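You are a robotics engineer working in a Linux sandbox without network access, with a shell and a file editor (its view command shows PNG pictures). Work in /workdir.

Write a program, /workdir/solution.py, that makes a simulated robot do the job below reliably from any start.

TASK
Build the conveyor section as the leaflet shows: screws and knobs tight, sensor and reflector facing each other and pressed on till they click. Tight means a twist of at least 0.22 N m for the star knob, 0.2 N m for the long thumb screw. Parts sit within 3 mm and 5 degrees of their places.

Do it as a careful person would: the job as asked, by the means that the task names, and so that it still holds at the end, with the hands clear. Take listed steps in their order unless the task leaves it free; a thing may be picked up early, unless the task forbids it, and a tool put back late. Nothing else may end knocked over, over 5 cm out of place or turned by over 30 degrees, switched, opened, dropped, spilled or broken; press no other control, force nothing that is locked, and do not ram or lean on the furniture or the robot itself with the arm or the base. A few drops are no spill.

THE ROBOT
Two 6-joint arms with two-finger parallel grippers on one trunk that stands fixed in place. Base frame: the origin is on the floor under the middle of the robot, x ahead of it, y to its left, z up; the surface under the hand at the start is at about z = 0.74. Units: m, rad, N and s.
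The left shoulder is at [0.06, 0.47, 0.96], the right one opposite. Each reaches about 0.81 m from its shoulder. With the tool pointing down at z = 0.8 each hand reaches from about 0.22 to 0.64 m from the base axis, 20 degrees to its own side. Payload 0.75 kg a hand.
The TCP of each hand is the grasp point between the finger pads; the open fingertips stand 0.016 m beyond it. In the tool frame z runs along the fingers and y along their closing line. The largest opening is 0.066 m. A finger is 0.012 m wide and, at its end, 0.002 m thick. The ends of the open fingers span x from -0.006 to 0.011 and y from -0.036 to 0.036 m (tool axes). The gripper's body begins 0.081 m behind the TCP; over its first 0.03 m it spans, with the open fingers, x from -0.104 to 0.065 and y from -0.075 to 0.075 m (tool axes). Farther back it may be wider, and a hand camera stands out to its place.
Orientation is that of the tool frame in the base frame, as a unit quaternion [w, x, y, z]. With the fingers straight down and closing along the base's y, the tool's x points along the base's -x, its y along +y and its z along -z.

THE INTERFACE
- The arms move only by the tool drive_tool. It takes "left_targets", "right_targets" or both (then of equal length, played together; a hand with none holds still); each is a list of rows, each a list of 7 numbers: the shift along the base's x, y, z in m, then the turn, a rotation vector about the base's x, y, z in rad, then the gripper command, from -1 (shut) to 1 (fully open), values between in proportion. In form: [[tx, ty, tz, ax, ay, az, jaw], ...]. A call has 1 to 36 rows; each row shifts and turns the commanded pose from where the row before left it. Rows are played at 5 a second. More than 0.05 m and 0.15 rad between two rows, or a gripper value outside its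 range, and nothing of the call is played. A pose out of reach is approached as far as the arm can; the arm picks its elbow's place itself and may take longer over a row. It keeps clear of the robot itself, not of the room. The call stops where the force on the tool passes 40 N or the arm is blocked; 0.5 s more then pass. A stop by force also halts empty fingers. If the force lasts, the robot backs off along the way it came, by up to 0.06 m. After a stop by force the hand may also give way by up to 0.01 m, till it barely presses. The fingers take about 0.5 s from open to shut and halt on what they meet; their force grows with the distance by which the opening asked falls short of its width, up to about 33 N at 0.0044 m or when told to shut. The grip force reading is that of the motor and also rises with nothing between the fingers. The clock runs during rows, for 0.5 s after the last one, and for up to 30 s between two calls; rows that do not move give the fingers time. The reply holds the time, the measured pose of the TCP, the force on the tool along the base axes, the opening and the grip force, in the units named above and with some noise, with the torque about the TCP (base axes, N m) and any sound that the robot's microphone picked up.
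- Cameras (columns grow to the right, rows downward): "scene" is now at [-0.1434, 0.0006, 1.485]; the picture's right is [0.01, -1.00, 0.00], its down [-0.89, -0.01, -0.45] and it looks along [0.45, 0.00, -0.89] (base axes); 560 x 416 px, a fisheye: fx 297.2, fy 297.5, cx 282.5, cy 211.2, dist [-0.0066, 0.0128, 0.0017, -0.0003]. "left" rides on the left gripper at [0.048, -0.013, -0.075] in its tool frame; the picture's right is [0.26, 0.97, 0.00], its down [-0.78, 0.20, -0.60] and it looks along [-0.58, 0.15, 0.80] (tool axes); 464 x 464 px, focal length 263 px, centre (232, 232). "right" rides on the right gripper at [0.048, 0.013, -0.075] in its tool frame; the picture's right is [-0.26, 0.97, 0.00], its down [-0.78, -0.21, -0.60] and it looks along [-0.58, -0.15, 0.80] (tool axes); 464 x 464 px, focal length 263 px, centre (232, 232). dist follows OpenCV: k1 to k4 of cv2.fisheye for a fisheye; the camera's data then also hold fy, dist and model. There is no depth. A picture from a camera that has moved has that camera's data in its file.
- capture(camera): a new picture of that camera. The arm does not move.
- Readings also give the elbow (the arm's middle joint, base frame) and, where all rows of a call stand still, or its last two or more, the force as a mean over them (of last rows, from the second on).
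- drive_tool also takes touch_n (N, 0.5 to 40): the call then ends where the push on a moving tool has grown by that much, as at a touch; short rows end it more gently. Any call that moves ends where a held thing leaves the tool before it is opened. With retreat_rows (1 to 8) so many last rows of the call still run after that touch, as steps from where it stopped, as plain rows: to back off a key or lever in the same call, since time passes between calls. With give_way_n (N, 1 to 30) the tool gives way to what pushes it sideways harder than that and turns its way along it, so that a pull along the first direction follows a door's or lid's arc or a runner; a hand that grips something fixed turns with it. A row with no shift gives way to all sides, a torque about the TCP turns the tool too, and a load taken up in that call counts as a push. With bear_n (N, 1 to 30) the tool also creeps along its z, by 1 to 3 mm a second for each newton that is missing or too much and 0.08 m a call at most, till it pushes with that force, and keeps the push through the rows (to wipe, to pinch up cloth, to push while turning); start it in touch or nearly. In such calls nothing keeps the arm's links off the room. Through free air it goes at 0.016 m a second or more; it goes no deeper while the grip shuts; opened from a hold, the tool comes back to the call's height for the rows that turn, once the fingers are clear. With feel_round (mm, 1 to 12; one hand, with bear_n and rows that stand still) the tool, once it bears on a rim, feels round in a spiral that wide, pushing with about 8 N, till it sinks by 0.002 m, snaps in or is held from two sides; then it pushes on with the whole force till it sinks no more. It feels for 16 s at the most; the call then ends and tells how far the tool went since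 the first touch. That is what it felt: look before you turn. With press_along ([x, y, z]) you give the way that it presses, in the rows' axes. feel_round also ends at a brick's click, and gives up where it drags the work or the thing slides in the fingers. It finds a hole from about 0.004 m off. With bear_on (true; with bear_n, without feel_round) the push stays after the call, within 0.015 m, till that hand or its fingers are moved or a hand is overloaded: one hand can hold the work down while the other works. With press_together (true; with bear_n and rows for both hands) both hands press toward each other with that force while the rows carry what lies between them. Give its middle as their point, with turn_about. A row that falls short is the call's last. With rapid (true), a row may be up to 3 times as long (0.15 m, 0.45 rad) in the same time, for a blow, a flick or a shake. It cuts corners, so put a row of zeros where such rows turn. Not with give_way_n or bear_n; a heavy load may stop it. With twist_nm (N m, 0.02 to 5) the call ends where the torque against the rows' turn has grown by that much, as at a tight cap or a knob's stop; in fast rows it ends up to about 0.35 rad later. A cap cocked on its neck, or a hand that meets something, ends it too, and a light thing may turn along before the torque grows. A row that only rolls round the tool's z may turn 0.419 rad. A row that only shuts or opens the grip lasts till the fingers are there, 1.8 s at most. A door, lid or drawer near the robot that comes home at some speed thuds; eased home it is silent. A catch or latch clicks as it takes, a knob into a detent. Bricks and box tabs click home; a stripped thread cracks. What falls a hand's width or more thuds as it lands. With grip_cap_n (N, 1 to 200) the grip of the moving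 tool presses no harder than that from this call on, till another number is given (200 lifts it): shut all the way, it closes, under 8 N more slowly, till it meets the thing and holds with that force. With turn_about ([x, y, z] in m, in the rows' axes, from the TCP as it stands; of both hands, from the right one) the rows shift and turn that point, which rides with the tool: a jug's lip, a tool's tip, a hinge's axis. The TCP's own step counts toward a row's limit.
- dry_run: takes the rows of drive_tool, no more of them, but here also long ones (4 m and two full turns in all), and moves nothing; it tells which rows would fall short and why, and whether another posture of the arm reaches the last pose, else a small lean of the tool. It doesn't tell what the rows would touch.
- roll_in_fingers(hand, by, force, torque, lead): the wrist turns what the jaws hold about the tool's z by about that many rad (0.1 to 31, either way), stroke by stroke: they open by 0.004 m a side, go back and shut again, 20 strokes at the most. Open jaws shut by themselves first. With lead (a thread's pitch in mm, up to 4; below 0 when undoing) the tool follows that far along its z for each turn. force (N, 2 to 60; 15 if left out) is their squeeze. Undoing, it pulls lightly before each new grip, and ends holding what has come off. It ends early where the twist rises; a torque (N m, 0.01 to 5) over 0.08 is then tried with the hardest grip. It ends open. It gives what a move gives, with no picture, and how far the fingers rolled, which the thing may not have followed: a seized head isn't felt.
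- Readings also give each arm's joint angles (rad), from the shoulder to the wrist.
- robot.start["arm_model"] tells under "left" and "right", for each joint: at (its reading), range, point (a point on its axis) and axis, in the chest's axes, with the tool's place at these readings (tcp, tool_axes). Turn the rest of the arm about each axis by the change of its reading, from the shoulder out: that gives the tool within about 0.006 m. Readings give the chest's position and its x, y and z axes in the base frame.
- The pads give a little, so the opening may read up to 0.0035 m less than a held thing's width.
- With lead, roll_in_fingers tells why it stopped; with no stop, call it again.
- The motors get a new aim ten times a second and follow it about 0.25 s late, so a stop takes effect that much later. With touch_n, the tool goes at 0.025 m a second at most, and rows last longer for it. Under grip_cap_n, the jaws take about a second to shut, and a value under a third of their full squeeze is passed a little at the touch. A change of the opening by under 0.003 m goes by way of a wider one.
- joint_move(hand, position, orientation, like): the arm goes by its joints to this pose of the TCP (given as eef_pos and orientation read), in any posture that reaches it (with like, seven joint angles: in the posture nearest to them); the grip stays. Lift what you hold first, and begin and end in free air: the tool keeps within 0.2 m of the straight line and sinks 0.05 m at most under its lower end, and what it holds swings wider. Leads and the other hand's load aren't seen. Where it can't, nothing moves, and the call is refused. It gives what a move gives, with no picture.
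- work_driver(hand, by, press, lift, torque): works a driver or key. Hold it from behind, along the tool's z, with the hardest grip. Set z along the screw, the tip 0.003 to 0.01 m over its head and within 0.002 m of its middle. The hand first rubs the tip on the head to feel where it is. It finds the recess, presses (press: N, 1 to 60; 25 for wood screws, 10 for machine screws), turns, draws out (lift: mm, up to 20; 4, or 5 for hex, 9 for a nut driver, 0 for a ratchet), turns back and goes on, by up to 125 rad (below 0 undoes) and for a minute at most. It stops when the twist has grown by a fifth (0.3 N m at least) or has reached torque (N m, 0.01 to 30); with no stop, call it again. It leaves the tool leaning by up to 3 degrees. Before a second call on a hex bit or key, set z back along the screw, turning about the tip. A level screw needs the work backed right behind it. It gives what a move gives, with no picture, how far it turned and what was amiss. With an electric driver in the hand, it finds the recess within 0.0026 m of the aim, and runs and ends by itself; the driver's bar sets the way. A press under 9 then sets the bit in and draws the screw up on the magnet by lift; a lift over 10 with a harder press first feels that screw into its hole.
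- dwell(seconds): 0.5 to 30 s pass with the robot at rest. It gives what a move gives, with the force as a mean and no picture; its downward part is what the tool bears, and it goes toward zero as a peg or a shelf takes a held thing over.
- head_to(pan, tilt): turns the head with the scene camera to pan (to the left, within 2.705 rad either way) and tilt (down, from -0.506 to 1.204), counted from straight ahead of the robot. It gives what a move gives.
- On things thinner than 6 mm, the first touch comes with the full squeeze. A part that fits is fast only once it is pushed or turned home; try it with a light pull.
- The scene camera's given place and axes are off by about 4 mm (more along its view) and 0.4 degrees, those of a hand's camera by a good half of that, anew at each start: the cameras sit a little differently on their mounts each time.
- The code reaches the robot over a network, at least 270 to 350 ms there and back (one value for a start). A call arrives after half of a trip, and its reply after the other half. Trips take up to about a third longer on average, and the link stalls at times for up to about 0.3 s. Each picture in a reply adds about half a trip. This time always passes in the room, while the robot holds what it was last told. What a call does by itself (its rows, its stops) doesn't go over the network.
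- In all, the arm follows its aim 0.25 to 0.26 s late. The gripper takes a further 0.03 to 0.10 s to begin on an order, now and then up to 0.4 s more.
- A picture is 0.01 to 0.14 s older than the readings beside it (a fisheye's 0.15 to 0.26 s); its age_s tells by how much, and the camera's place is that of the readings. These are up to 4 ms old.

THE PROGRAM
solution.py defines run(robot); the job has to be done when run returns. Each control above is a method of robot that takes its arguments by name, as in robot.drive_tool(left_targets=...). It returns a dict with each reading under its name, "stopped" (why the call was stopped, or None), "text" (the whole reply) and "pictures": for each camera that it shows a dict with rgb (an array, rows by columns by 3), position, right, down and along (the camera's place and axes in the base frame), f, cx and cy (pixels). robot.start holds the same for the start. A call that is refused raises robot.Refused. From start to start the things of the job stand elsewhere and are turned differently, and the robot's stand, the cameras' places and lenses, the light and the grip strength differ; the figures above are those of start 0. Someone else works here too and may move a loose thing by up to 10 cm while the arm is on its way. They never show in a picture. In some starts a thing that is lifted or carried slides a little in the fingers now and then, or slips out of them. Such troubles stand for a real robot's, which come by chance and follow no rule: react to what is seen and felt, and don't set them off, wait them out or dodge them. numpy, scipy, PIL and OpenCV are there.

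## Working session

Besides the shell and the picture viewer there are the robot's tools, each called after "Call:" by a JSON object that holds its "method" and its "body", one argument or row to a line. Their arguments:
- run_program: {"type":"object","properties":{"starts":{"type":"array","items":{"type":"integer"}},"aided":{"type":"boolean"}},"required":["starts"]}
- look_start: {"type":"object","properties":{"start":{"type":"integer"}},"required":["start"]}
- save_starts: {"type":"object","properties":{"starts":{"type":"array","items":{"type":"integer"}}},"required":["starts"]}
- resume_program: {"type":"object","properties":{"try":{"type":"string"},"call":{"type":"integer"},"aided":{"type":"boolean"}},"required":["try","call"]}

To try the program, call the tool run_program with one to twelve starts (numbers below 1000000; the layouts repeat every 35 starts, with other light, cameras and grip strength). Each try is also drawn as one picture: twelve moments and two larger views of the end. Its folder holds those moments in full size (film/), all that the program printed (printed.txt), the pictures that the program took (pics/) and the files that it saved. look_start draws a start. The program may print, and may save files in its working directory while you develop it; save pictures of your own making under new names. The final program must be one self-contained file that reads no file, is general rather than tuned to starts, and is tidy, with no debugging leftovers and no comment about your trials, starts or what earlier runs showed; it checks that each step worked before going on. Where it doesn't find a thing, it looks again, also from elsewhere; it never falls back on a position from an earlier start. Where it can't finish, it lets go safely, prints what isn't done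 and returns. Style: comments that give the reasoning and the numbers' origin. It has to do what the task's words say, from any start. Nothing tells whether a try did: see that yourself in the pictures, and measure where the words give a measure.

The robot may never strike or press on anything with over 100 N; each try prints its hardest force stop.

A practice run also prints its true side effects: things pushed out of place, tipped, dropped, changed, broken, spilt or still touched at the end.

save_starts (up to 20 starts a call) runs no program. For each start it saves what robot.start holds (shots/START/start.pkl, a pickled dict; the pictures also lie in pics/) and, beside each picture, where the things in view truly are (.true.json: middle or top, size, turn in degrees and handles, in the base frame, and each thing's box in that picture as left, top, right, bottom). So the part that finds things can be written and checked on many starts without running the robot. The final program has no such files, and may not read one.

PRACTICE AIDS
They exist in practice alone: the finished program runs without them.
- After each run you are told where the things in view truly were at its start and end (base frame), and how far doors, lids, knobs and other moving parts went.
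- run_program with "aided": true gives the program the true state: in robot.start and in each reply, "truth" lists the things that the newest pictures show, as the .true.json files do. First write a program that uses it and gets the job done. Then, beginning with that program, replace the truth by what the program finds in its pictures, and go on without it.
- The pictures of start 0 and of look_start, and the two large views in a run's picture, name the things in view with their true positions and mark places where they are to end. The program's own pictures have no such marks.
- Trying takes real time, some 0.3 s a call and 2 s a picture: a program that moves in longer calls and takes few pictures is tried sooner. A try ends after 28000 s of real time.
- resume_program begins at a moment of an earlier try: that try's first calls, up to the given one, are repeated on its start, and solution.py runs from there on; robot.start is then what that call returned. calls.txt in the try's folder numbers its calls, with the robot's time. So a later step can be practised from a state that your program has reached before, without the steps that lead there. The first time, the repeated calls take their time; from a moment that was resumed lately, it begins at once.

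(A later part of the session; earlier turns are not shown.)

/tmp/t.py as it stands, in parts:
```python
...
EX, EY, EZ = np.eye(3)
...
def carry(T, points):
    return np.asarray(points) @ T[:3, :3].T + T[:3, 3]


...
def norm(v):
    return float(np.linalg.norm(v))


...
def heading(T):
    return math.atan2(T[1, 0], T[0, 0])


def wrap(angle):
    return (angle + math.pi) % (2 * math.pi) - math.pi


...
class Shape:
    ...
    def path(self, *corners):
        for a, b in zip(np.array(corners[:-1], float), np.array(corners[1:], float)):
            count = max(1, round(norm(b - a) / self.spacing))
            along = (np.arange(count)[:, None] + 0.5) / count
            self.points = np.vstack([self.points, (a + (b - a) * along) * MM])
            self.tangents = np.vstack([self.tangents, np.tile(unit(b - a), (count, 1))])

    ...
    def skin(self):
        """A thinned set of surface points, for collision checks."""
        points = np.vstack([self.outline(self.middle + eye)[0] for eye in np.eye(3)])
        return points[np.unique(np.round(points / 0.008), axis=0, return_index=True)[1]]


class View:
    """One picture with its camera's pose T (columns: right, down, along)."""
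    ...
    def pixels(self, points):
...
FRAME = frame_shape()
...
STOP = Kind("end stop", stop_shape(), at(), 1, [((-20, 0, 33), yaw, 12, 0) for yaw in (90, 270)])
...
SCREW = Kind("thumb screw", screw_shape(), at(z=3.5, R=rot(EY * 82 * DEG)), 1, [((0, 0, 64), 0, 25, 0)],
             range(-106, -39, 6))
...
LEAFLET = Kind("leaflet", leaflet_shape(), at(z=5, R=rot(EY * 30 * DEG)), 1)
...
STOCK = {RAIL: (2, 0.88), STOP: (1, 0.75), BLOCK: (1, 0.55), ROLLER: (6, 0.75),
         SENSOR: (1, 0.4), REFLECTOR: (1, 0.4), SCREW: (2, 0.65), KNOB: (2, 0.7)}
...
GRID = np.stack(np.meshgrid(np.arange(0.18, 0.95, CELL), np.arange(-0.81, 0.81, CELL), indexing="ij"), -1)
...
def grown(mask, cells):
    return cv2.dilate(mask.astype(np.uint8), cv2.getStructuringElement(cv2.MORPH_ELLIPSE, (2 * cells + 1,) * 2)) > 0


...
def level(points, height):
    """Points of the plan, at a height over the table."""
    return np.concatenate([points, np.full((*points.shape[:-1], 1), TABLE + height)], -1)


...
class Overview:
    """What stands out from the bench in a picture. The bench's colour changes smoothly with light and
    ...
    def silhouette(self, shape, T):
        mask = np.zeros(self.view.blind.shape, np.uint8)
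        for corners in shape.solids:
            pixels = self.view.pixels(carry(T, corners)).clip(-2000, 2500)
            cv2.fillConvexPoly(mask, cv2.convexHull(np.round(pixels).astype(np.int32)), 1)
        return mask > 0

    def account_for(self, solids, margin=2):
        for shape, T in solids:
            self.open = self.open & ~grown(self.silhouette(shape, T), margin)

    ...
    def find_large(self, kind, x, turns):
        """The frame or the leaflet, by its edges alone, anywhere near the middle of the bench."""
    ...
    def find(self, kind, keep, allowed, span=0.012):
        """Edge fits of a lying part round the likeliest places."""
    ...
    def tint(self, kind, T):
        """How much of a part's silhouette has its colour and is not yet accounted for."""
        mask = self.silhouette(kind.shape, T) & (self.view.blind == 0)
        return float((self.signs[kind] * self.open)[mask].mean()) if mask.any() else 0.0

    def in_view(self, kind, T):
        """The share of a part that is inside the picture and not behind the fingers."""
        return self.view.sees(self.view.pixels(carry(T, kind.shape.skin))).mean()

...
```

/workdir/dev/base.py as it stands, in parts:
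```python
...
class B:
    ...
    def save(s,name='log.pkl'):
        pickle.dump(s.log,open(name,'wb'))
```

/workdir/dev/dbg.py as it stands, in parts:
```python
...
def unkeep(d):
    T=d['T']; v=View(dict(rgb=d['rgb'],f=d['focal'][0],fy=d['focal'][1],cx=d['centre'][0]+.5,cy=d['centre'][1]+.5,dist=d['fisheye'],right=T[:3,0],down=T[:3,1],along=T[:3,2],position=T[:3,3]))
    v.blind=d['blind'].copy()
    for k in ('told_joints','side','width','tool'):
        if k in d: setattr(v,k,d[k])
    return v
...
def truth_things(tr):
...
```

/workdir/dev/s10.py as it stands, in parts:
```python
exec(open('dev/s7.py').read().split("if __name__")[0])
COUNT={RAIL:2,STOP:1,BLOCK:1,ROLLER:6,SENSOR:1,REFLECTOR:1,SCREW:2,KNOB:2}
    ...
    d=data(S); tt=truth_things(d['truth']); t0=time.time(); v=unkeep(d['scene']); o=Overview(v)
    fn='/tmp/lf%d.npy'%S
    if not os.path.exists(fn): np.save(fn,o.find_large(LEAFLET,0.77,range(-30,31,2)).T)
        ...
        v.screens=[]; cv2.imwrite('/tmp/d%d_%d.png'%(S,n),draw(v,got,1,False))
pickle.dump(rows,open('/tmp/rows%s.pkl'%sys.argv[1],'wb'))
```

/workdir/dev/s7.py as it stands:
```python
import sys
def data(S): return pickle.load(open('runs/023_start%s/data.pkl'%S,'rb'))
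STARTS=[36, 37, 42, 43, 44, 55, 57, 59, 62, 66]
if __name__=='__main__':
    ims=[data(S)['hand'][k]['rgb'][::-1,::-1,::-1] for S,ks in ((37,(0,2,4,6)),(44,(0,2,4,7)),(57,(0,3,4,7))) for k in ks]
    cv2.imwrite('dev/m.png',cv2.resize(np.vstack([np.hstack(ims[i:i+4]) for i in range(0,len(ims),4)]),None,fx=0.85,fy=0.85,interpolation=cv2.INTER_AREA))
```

```bash
cd /workdir; cat > dev/t3.py <<'EOF'
import sys
exec(open('dev/s7.py').read().split("if __name__")[0])
def spills(o,kind,T):
    mask=o.silhouette(kind.shape,T); ring=grown(mask,6)&~grown(mask,2)&o.open
    r,c=np.nonzero(ring)
    if len(r)<8: return 0,0,0
    ax=EZ if kind is SCREW else EY if kind is STOP else EX
    half=np.ptp(kind.shape.skin@ax)/2
    a,b=(o.view.pixels(carry(T,kind.shape.middle+m*ax*half)) for m in(-1,1))
    s=(np.c_[c,r]-a)@(b-a)/((b-a)@(b-a)); od=o.odd[ring]
    f=lambda m: od[m].sum()/max(m.sum(),1)
    return od.mean(), max(f(s<0.08),f(s>0.92)), max(f(s<0.0),f(s>1))
rows=[]
for S in map(int,sys.argv[1:]):
    d=data(S); tt=truth_things(d['truth']); t0=time.time(); v=unkeep(d['scene']); o=Overview(v)
    fn='/tmp/lf%d.npy'%S
    if not os.path.exists(fn): np.save(fn,o.find_large(LEAFLET,0.77,range(-30,31,2)).T)
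    LF=np.load(fn); keen=[]
    for n,h in enumerate(d['hand']):
        v=unkeep(h); v.screens=[(FRAME,d['frame']),(LEAFLET.shape,LF)]; o=Overview(v); o.account_for(v.screens); near=np.linalg.norm(level(GRID,0)-v.T[:3,3],axis=2)<0.48
        for k,(c,_) in STOCK.items():
            for f in o.find(k,c+3,near):
                if not f.count: continue
                cen=carry(f.T,k.shape.middle); ds=[(norm((x.centre-cen)[:2]),abs(wrap(2*(heading(x.T)-heading(f.T)))/2)) for x in tt if x.kind is k]; e,a=min(ds) if ds else (0,0)
                rows.append(dict(S=S,n=n,side=v.side,kind=k.name,score=f.score,tint=o.tint(k,f.T),seen=o.in_view(k,f.T),e=e,a=a,sp=spills(o,k,f.T),cen=cen,dist=norm(cen-v.T[:3,3]),count=f.count))
pickle.dump(rows,open('/tmp/rows%s.pkl'%sys.argv[1],'wb'))
EOF
cat src/p*.py dev/dbg.py dev/t3.py > /tmp/t3.py; export OMP_NUM_THREADS=1; time (timeout 560 python3 /tmp/t3.py 36 37 42 43 44 & timeout 560 python3 /tmp/t3.py 55 57 59 62 66; wait); python3 -c "
import pickle; d=pickle.load(open('runs/023_start36/data.pkl','rb')); print(d.keys())"
```

```text
dict_keys(['scene', 'truth', 'hand', 'frame'])
real	3m5.127s
user	6m5.571s
sys	0m0.441s
```

```bash
cd /workdir; cat > /tmp/a.py <<'EOF'
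import pickle,numpy as np
rows=pickle.load(open('/tmp/rows36.pkl','rb'))+pickle.load(open('/tmp/rows55.pkl','rb'))
for k in ['guide rail','end stop','roller','light sensor','reflector','thumb screw','star knob']:
    R=[r for r in rows if r['kind']==k and r['seen']>0.97]
    T=[r for r in R if r['e']<0.013 and (r['a']<0.2 or k in('star knob','light sensor','reflector'))]; F=[r for r in R if r['e']>0.018]
    print(k,len(T),len(F))
    for nm,f in (('score',lambda r:r['score']),('tint',lambda r:r['tint']),('spill',lambda r:r['sp'][0]),('end',lambda r:r['sp'][1]),('tip',lambda r:r['sp'][2])):
        print('   ',nm,np.round(np.percentile([f(r) for r in T],[0,5,25,50,75,95,100]),2))
    key=(lambda r:r['score']*r['tint']*(1-r['sp'][1])) if k in('guide rail','roller') else (lambda r:r['score']*r['tint']*(1-r['sp'][0]))
    print('    key',np.round(np.percentile([key(r) for r in T],[0,5,10,25,50,75,95,100]),2))
    for r in sorted(F,key=lambda r:-key(r))[:6]: print('      F',r['S'],r['n'],'%.2f: score %.2f tint %.2f'%(key(r),r['score'],r['tint']),np.round(r['sp'],2),'e %.3f'%r['e'],np.round(r['cen'][:2],2),'d %.2f'%r['dist'])
EOF
python3 /tmp/a.py
```

```text
guide rail 12 98
    score [0.62 0.7  0.82 0.89 0.93 0.96 0.97]
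    tint [0.93 0.94 0.96 0.98 0.99 0.99 1.  ]
    spill [0.06 0.06 0.07 0.09 0.1  0.12 0.14]
    end [0.06 0.07 0.08 0.09 0.11 0.16 0.18]
    tip [0.05 0.05 0.08 0.08 0.09 0.12 0.13]
    key [0.57 0.61 0.65 0.71 0.77 0.82 0.86 0.86]
      F 44 4 0.36: score 0.65 tint 0.88 [0.12 0.37 0.63] e 0.050 [0.39 0.08] d 0.39
      F 37 4 0.35: score 0.68 tint 0.86 [0.11 0.41 0.7 ] e 0.049 [0.38 0.15] d 0.37
      F 55 4 0.33: score 0.67 tint 0.75 [0.1  0.34 0.65] e 0.052 [0.37 0.07] d 0.38
      F 55 1 0.33: score 0.59 tint 0.77 [0.12 0.27 0.45] e 0.050 [ 0.45 -0.07] d 0.37
      F 59 4 0.33: score 0.65 tint 0.88 [0.13 0.43 0.73] e 0.049 [0.38 0.11] d 0.38
      F 55 4 0.31: score 0.65 tint 0.77 [0.15 0.39 0.65] e 0.051 [0.45 0.03] d 0.42
end stop 22 140
    score [0.29 0.45 0.55 0.73 0.77 0.8  0.81]
    tint [0.72 0.75 0.9  0.92 0.97 0.98 0.98]
    spill [0.07 0.07 0.09 0.1  0.16 0.25 0.36]
    end [0.07 0.07 0.12 0.14 0.34 0.71 0.72]
    tip [0.06 0.06 0.11 0.15 0.3  0.85 0.88]
    key [0.17 0.29 0.32 0.41 0.61 0.65 0.68 0.68]
      F 37 3 0.29: score 0.51 tint 0.75 [0.23 0.54 0.64] e 0.032 [ 0.44 -0.35] d 0.39
      F 57 1 0.29: score 0.48 tint 0.76 [0.21 0.57 0.64] e 0.025 [ 0.65 -0.39] d 0.45
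      F 55 3 0.28: score 0.43 tint 0.82 [0.2  0.57 0.65] e 0.026 [ 0.5  -0.26] d 0.44
      F 55 3 0.26: score 0.44 tint 0.74 [0.2  0.61 0.63] e 0.024 [ 0.46 -0.28] d 0.41
      F 62 0 0.26: score 0.48 tint 0.78 [0.32 0.73 0.85] e 0.021 [ 0.35 -0.15] d 0.35
      F 55 1 0.24: score 0.32 tint 0.82 [0.09 0.37 0.6 ] e 0.027 [ 0.51 -0.26] d 0.35
roller 62 194
    score [0.38 0.51 0.64 0.72 0.79 0.85 0.86]
    tint [0.8  0.83 0.98 0.99 1.   1.   1.  ]
    spill [0.18 0.2  0.25 0.27 0.32 0.56 0.62]
    end [0.04 0.05 0.06 0.07 0.1  0.14 0.65]
    tip [0.02 0.03 0.04 0.05 0.06 0.1  0.56]
    key [0.16 0.4  0.45 0.56 0.66 0.73 0.79 0.8 ]
      F 43 0 0.22: score 0.67 tint 0.98 [0.29 0.66 0.88] e 0.401 [0.41 0.06] d 0.44
      F 36 0 0.16: score 0.59 tint 0.97 [0.29 0.73 0.99] e 0.273 [ 0.38 -0.02] d 0.40
      F 57 0 0.14: score 0.42 tint 0.85 [0.13 0.6  0.76] e 0.419 [ 0.32 -0.1 ] d 0.35
      F 66 7 0.14: score 0.39 tint 0.88 [0.2  0.59 0.94] e 0.130 [0.39 0.36] d 0.37
      F 62 7 0.13: score 0.62 tint 0.95 [0.17 0.77 1.  ] e 0.159 [0.34 0.29] d 0.37
      F 55 0 0.13: score 0.61 tint 0.96 [0.19 0.78 0.98] e 0.335 [ 0.37 -0.07] d 0.38
light sensor 28 1
    score [0.3  0.4  0.53 0.6  0.66 0.73 0.78]
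    tint [0.48 0.5  0.67 0.72 0.76 0.86 0.86]
    spill [0.04 0.04 0.06 0.07 0.08 0.23 0.29]
    end [0.04 0.05 0.07 0.1  0.14 0.18 0.34]
    tip [0.04 0.05 0.07 0.1  0.14 0.19 0.33]
    key [0.11 0.15 0.17 0.33 0.41 0.45 0.54 0.54]
      F 62 3 0.00: score 0.29 tint 0.00 [0.6  0.85 0.88] e 0.022 [ 0.3  -0.14] d 0.42
reflector 24 191
    score [0.3  0.38 0.61 0.66 0.68 0.7  0.72]
    tint [0.48 0.48 0.54 0.69 0.76 0.84 0.86]
    spill [0.09 0.1  0.11 0.13 0.2  0.37 0.46]
    end [0.09 0.1  0.13 0.16 0.24 0.65 0.69]
    tip [0.09 0.1  0.13 0.16 0.25 0.66 0.7 ]
    key [0.08 0.12 0.24 0.28 0.38 0.4  0.51 0.54]
      F 37 1 0.19: score 0.51 tint 0.79 [0.51 0.9  0.93] e 0.212 [ 0.5  -0.19] d 0.35
      F 43 6 0.16: score 0.45 tint 0.54 [0.35 0.57 0.57] e 0.471 [0.6  0.38] d 0.38
      F 59 6 0.16: score 0.48 tint 0.49 [0.34 0.54 0.54] e 0.833 [0.58 0.42] d 0.37
      F 55 2 0.14: score 0.48 tint 0.62 [0.51 0.85 0.87] e 0.155 [ 0.55 -0.39] d 0.36
      F 37 0 0.13: score 0.48 tint 0.80 [0.65 0.99 1.  ] e 0.123 [ 0.41 -0.19] d 0.38
      F 62 0 0.13: score 0.46 tint 0.59 [0.54 0.88 0.91] e 0.307 [ 0.32 -0.16] d 0.35
thumb screw 0 190Traceback (most recent call last):
  File "/tmp/a.py", line 8, in <module>
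    print('   ',nm,np.round(np.percentile([f(r) for r in T],[0,5,25,50,75,95,100]),2))
                            ~~~~~~~~~~~~~^^^^^^^^^^^^^^^^^^^^^^^^^^^^^^^^^^^^^^^^^
    return _quantile_unchecked(
        a, q, axis, out, overwrite_input, method, keepdims, weights)
    return _ureduce(a,
                    func=_quantile_ureduce_func,
    ...<5 lines>...
                    overwrite_input=overwrite_input,
                    method=method)
    r = func(a, **kwargs)
    result = _quantile(arr,
                       quantiles=q,
    ...<2 lines>...
                       out=out,
                       weights=wgt)
    slices_having_nans = np.isnan(arr[-1, ...])
                                  ~~~^^^^^^^^^
IndexError: index -1 is out of bounds for axis 0 with size 0
```

```bash
cd /workdir; sed -i "s/k in('star knob','light sensor','reflector')/k in('star knob','light sensor','reflector','thumb screw')/; s/for k in \['guide rail'.*/for k in ['end stop','thumb screw','star knob']:/" /tmp/a.py; cat >> /tmp/a.py <<'EOF'
    for r in sorted(T,key=lambda r:key(r))[:7]: print('      T',r['S'],r['n'],'%.2f: score %.2f tint %.2f'%(key(r),r['score'],r['tint']),np.round(r['sp'],2),'e %.3f'%r['e'],np.round(r['cen'][:2],2),'d %.2f'%r['dist'])
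R=[r for r in rows if r['kind']=='wooden block' and r['seen']>.97]
for r in sorted(R,key=lambda r:-r['score']*r['tint']*(1-r['sp'][0]))[:40:2]: print('      B',r['S'],r['n'],'score %.2f tint %.2f'%(r['score'],r['tint']),np.round(r['sp'],2),np.round(r['cen'][:2],2),'d %.2f'%r['dist'])
EOF
python3 /tmp/a.py
```

```text
end stop 22 140
    score [0.29 0.45 0.55 0.73 0.77 0.8  0.81]
    tint [0.72 0.75 0.9  0.92 0.97 0.98 0.98]
    spill [0.07 0.07 0.09 0.1  0.16 0.25 0.36]
    end [0.07 0.07 0.12 0.14 0.34 0.71 0.72]
    tip [0.06 0.06 0.11 0.15 0.3  0.85 0.88]
    key [0.17 0.29 0.32 0.41 0.61 0.65 0.68 0.68]
      F 37 3 0.29: score 0.51 tint 0.75 [0.23 0.54 0.64] e 0.032 [ 0.44 -0.35] d 0.39
      F 57 1 0.29: score 0.48 tint 0.76 [0.21 0.57 0.64] e 0.025 [ 0.65 -0.39] d 0.45
      F 55 3 0.28: score 0.43 tint 0.82 [0.2  0.57 0.65] e 0.026 [ 0.5  -0.26] d 0.44
      F 55 3 0.26: score 0.44 tint 0.74 [0.2  0.61 0.63] e 0.024 [ 0.46 -0.28] d 0.41
      F 62 0 0.26: score 0.48 tint 0.78 [0.32 0.73 0.85] e 0.021 [ 0.35 -0.15] d 0.35
      F 55 1 0.24: score 0.32 tint 0.82 [0.09 0.37 0.6 ] e 0.027 [ 0.51 -0.26] d 0.35
      T 44 0 0.17: score 0.29 tint 0.90 [0.36 0.4  0.34] e 0.009 [ 0.47 -0.18] d 0.40
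      T 36 3 0.29: score 0.51 tint 0.72 [0.19 0.64 0.79] e 0.006 [ 0.34 -0.28] d 0.36
      T 44 1 0.31: score 0.47 tint 0.86 [0.23 0.72 0.85] e 0.009 [ 0.48 -0.16] d 0.34
      T 42 3 0.32: score 0.45 tint 0.91 [0.22 0.68 0.83] e 0.010 [ 0.38 -0.38] d 0.36
      T 62 0 0.37: score 0.53 tint 0.93 [0.25 0.71 0.84] e 0.005 [ 0.38 -0.15] d 0.36
      T 55 2 0.38: score 0.54 tint 0.85 [0.17 0.64 0.88] e 0.008 [ 0.49 -0.27] d 0.36
      T 36 3 0.50: score 0.74 tint 0.74 [0.09 0.09 0.08] e 0.001 [ 0.34 -0.28] d 0.36
thumb screw 27 190
    score [0.31 0.35 0.43 0.54 0.6  0.65 0.72]
    tint [0.71 0.74 0.89 0.93 0.95 0.96 0.97]
    spill [0.07 0.08 0.09 0.11 0.13 0.31 0.33]
    end [0.05 0.06 0.07 0.08 0.11 0.79 0.93]
    tip [0.04 0.04 0.06 0.07 0.1  0.88 1.  ]
    key [0.18 0.22 0.24 0.34 0.44 0.5  0.55 0.63]
      F 36 4 0.23: score 0.37 tint 0.98 [0.36 0.57 0.58] e 0.231 [ 0.37 -0.06] d 0.44
      F 55 3 0.22: score 0.35 tint 0.90 [0.31 0.48 0.46] e 0.396 [ 0.38 -0.08] d 0.48
      F 36 5 0.21: score 0.44 tint 0.87 [0.45 0.65 0.65] e 0.663 [0.68 0.39] d 0.48
      F 43 1 0.21: score 0.44 tint 0.67 [0.28 0.48 0.56] e 0.294 [ 0.68 -0.02] d 0.46
      F 37 0 0.21: score 0.40 tint 1.00 [0.47 1.   1.  ] e 0.268 [0.38 0.09] d 0.46
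      F 44 4 0.21: score 0.35 tint 0.99 [0.39 0.56 0.57] e 0.275 [0.39 0.02] d 0.41
      T 62 0 0.18: score 0.31 tint 0.87 [0.32 0.82 0.92] e 0.004 [ 0.47 -0.21] d 0.41
      T 37 1 0.21: score 0.43 tint 0.71 [0.33 0.57 0.61] e 0.012 [ 0.58 -0.11] d 0.39
      T 62 2 0.24: score 0.38 tint 0.88 [0.28 0.93 1.  ] e 0.001 [ 0.47 -0.2 ] d 0.40
      T 66 0 0.24: score 0.38 tint 0.73 [0.11 0.09 0.07] e 0.008 [ 0.49 -0.08] d 0.43
      T 66 1 0.24: score 0.35 tint 0.79 [0.13 0.08 0.04] e 0.006 [ 0.49 -0.08] d 0.37
      T 62 3 0.26: score 0.35 tint 0.85 [0.11 0.08 0.05] e 0.004 [ 0.51 -0.38] d 0.44
      T 62 1 0.32: score 0.41 tint 0.96 [0.21 0.7  0.79] e 0.000 [ 0.47 -0.21] d 0.36
star knob 33 152
    score [0.34 0.36 0.49 0.54 0.59 0.64 0.69]
    tint [0.78 0.81 0.86 0.87 0.88 0.9  0.91]
    spill [0.05 0.05 0.05 0.06 0.07 0.11 0.31]
    end [0.04 0.05 0.06 0.06 0.08 0.22 0.52]
    tip [0.04 0.05 0.06 0.06 0.09 0.24 0.54]
    key [0.25 0.29 0.32 0.38 0.44 0.48 0.51 0.57]
      F 37 1 0.20: score 0.33 tint 0.75 [0.18 0.44 0.48] e 0.186 [ 0.64 -0.19] d 0.40
      F 43 6 0.20: score 0.36 tint 0.90 [0.38 0.67 0.72] e 0.662 [0.73 0.35] d 0.46
      F 37 1 0.18: score 0.30 tint 0.78 [0.23 0.11 0.1 ] e 0.211 [ 0.58 -0.12] d 0.38
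      F 66 3 0.16: score 0.27 tint 0.73 [0.19 0.35 0.32] e 0.160 [ 0.48 -0.31] d 0.42
      F 36 3 0.16: score 0.27 tint 0.76 [0.21 0.44 0.46] e 0.065 [ 0.51 -0.24] d 0.45
      F 37 2 0.16: score 0.30 tint 0.76 [0.31 0.24 0.21] e 0.212 [ 0.58 -0.12] d 0.45
      T 62 1 0.25: score 0.34 tint 0.83 [0.1  0.07 0.05] e 0.001 [0.4  0.03] d 0.41
      T 62 0 0.27: score 0.37 tint 0.86 [0.13 0.22 0.21] e 0.002 [0.4  0.03] d 0.43
      T 62 4 0.30: score 0.36 tint 0.88 [0.07 0.08 0.08] e 0.001 [0.4  0.03] d 0.40
      T 62 5 0.32: score 0.39 tint 0.86 [0.07 0.06 0.05] e 0.001 [0.4  0.03] d 0.38
      T 62 2 0.34: score 0.42 tint 0.88 [0.07 0.07 0.07] e 0.001 [ 0.55 -0.21] d 0.40
      T 44 2 0.36: score 0.64 tint 0.82 [0.31 0.52 0.54] e 0.003 [ 0.59 -0.14] d 0.45
      T 62 1 0.37: score 0.43 tint 0.89 [0.05 0.06 0.06] e 0.000 [ 0.55 -0.22] d 0.37
      B 57 3 score 0.79 tint 0.89 [0.1  0.11 0.08] [ 0.41 -0.41] d 0.39
      B 55 3 score 0.82 tint 0.84 [0.12 0.15 0.14] [ 0.51 -0.41] d 0.44
      B 55 2 score 0.80 tint 0.85 [0.15 0.14 0.15] [ 0.51 -0.41] d 0.36
      B 62 0 score 0.60 tint 0.94 [0.16 0.13 0.15] [ 0.44 -0.26] d 0.41
      B 43 2 score 0.69 tint 0.72 [0.07 0.07 0.08] [ 0.5  -0.26] d 0.38
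      B 43 0 score 0.60 tint 0.84 [0.12 0.25 0.22] [ 0.51 -0.26] d 0.44
      B 42 3 score 0.68 tint 0.62 [0.07 0.09 0.09] [ 0.5  -0.31] d 0.44
      B 42 2 score 0.44 tint 0.88 [0.08 0.11 0.12] [ 0.5  -0.31] d 0.36
      B 66 1 score 0.41 tint 0.87 [0.08 0.05 0.05] [ 0.6  -0.23] d 0.39
      B 42 3 score 0.44 tint 0.73 [0.11 0.16 0.18] [ 0.38 -0.39] d 0.38
      B 57 3 score 0.48 tint 0.74 [0.23 0.68 0.8 ] [ 0.44 -0.41] d 0.40
      B 55 3 score 0.54 tint 0.68 [0.27 0.72 0.82] [ 0.54 -0.41] d 0.46
      B 57 3 score 0.46 tint 0.70 [0.21 0.6  0.72] [ 0.38 -0.41] d 0.38
      B 59 0 score 0.39 tint 0.71 [0.1  0.21 0.25] [ 0.33 -0.09] d 0.37
      B 66 0 score 0.49 tint 0.76 [0.35 0.72 0.84] [ 0.49 -0.21] d 0.42
      B 43 3 score 0.42 tint 0.69 [0.23 0.67 0.77] [ 0.54 -0.26] d 0.47
      B 37 0 score 0.43 tint 0.63 [0.2  0.62 0.74] [ 0.42 -0.21] d 0.39
      B 59 3 score 0.45 tint 0.61 [0.23 0.71 0.84] [ 0.49 -0.26] d 0.44
      B 36 3 score 0.45 tint 0.55 [0.27 0.68 0.77] [ 0.49 -0.36] d 0.42
      B 62 0 score 0.31 tint 0.75 [0.26 0.76 0.84] [ 0.41 -0.26] d 0.40
```

```bash
cd /workdir; ls runs/024_start10/pics/*.png | sed -n 12,50p | xargs -n1 basename | tr '\n' ' '; python3 - <<'EOF'
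import json,glob,numpy as np,cv2
P=np.array([0.299,-0.353,0.747]); out=[]
for f in sorted(glob.glob('/workdir/runs/024_start10/pics/*right.json'))[:40]:
    d=json.load(open(f)); R=np.c_[d['right'],d['down'],d['along']]; p=(P-d['position'])@R
    u,v=p[:2]/p[2]*d['f']+[d['cx'],d['cy']]
    if p[2]>0 and 20<u<444 and 20<v<300:
        im=cv2.copyMakeBorder(cv2.imread(f[:-4]+'png'),80,80,80,80,0); c=cv2.resize(im[int(v):int(v)+160,int(u):int(u)+160],None,fx=2,fy=2,interpolation=cv2.INTER_CUBIC); cv2.putText(c,f[-14:-11]+' %.2f'%p[2],(3,14),0,0.5,(0,255,255),1); out.append(c)
print(len(out)); out=out[:8]
while len(out)%4: out.append(0*out[0])
cv2.imwrite('/workdir/dev/m.png',np.vstack([np.hstack(out[i:i+4]) for i in range(0,len(out),4)]))
EOF
```

```text
031_right.png 036_scene.png 039_right.png 042_right.png 046_left.png 050_right.png 054_left.png 057_left.png 059_left.png 063_right.png 066_right.png 069_left.png 072_left.png 074_left.png 076_left.png 079_left.png 081_left.png 085_right.png 087_right.png 090_right.png 092_right.png 094_right.png 097_right.png 099_right.png 101_right.png 104_right.png 107_left.png 110_left.png 112_left.png 114_left.png 117_left.png 119_left.png 121_left.png 124_left.png 126_left.png 130_scene.png 132_right.png 137_scene.png 139_right.png 3
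```

View /workdir/dev/m.png

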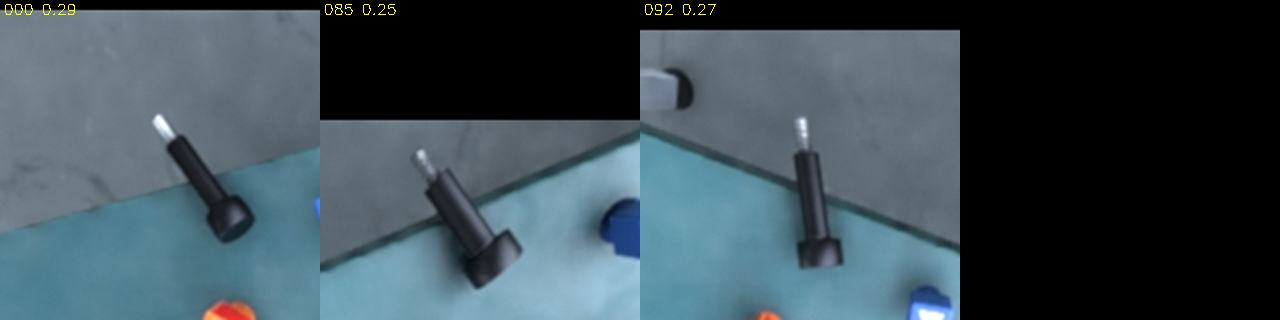

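```bash
cd /workdir; cat > dev/t4.py <<'EOF'
import json,sys
exec(open('dev/s7.py').read().split("if __name__")[0])
def picview(f):
    d=json.load(open(f+'.json')); d['rgb']=cv2.imread(f+'.png')[...,::-1].copy(); return View(d)
vs=[picview('runs/024_start5/pics/036_scene'),picview('runs/024_start10/pics/036_scene')]+[unkeep(data(S)['scene']) for S in STARTS]
ims=[]
for v in vs:
    o=Overview(v); im=cv2.remap(v.rgb,v.pixels(level(GRID,0)).astype(np.float32),None,cv2.INTER_LINEAR)[...,::-1].copy()
    for m,c in((o.bare,(0,255,255)),(o.bench,(0,0,255))):
        cs,_=cv2.findContours(m.astype(np.uint8),cv2.RETR_LIST,cv2.CHAIN_APPROX_SIMPLE); cv2.drawContours(im,cs,-1,c,1)
    ims.append(im[::-1,::-1])
cv2.imwrite('dev/m.png',np.vstack([np.hstack(ims[i:i+3]) for i in range(0,len(ims),3)]))
EOF
ls runs/024_start5/pics/*scene.png; cat src/p*.py dev/dbg.py dev/t4.py > /tmp/t.py; OMP_NUM_THREADS=1 python3 /tmp/t.py
```

```text
runs/024_start5/pics/000_scene.png
runs/024_start5/pics/009_scene.png
runs/024_start5/pics/037_scene.pngTraceback (most recent call last):
  File "/tmp/t.py", line 2092, in <module>
    vs=[picview('runs/024_start5/pics/036_scene'),picview('runs/024_start10/pics/036_scene')]+[unkeep(data(S)['scene']) for S in STARTS]
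        ~~~~~~~^^^^^^^^^^^^^^^^^^^^^^^^^^^^^^^^^^
  File "/tmp/t.py", line 2091, in picview
    d=json.load(open(f+'.json')); d['rgb']=cv2.imread(f+'.png')[...,::-1].copy(); return View(d)
                ~~~~^^^^^^^^^^^
FileNotFoundError: [Errno 2] No such file or directory: 'runs/024_start5/pics/036_scene.json'
```

View /workdir/dev/m.png

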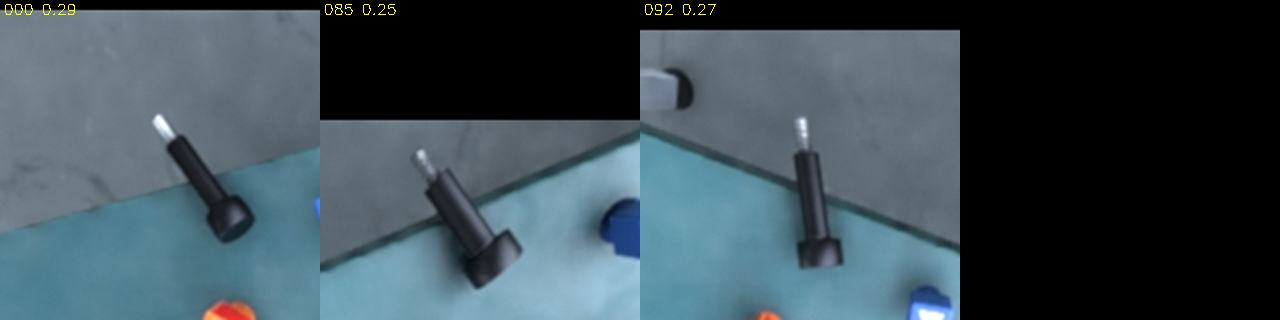

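```bash
cd /workdir; sed -i 's#start5/pics/036#start5/pics/037#' dev/t4.py; cat src/p*.py dev/dbg.py dev/t4.py > /tmp/t.py; OMP_NUM_THREADS=1 python3 /tmp/t.py
```

```text
(no output)
```

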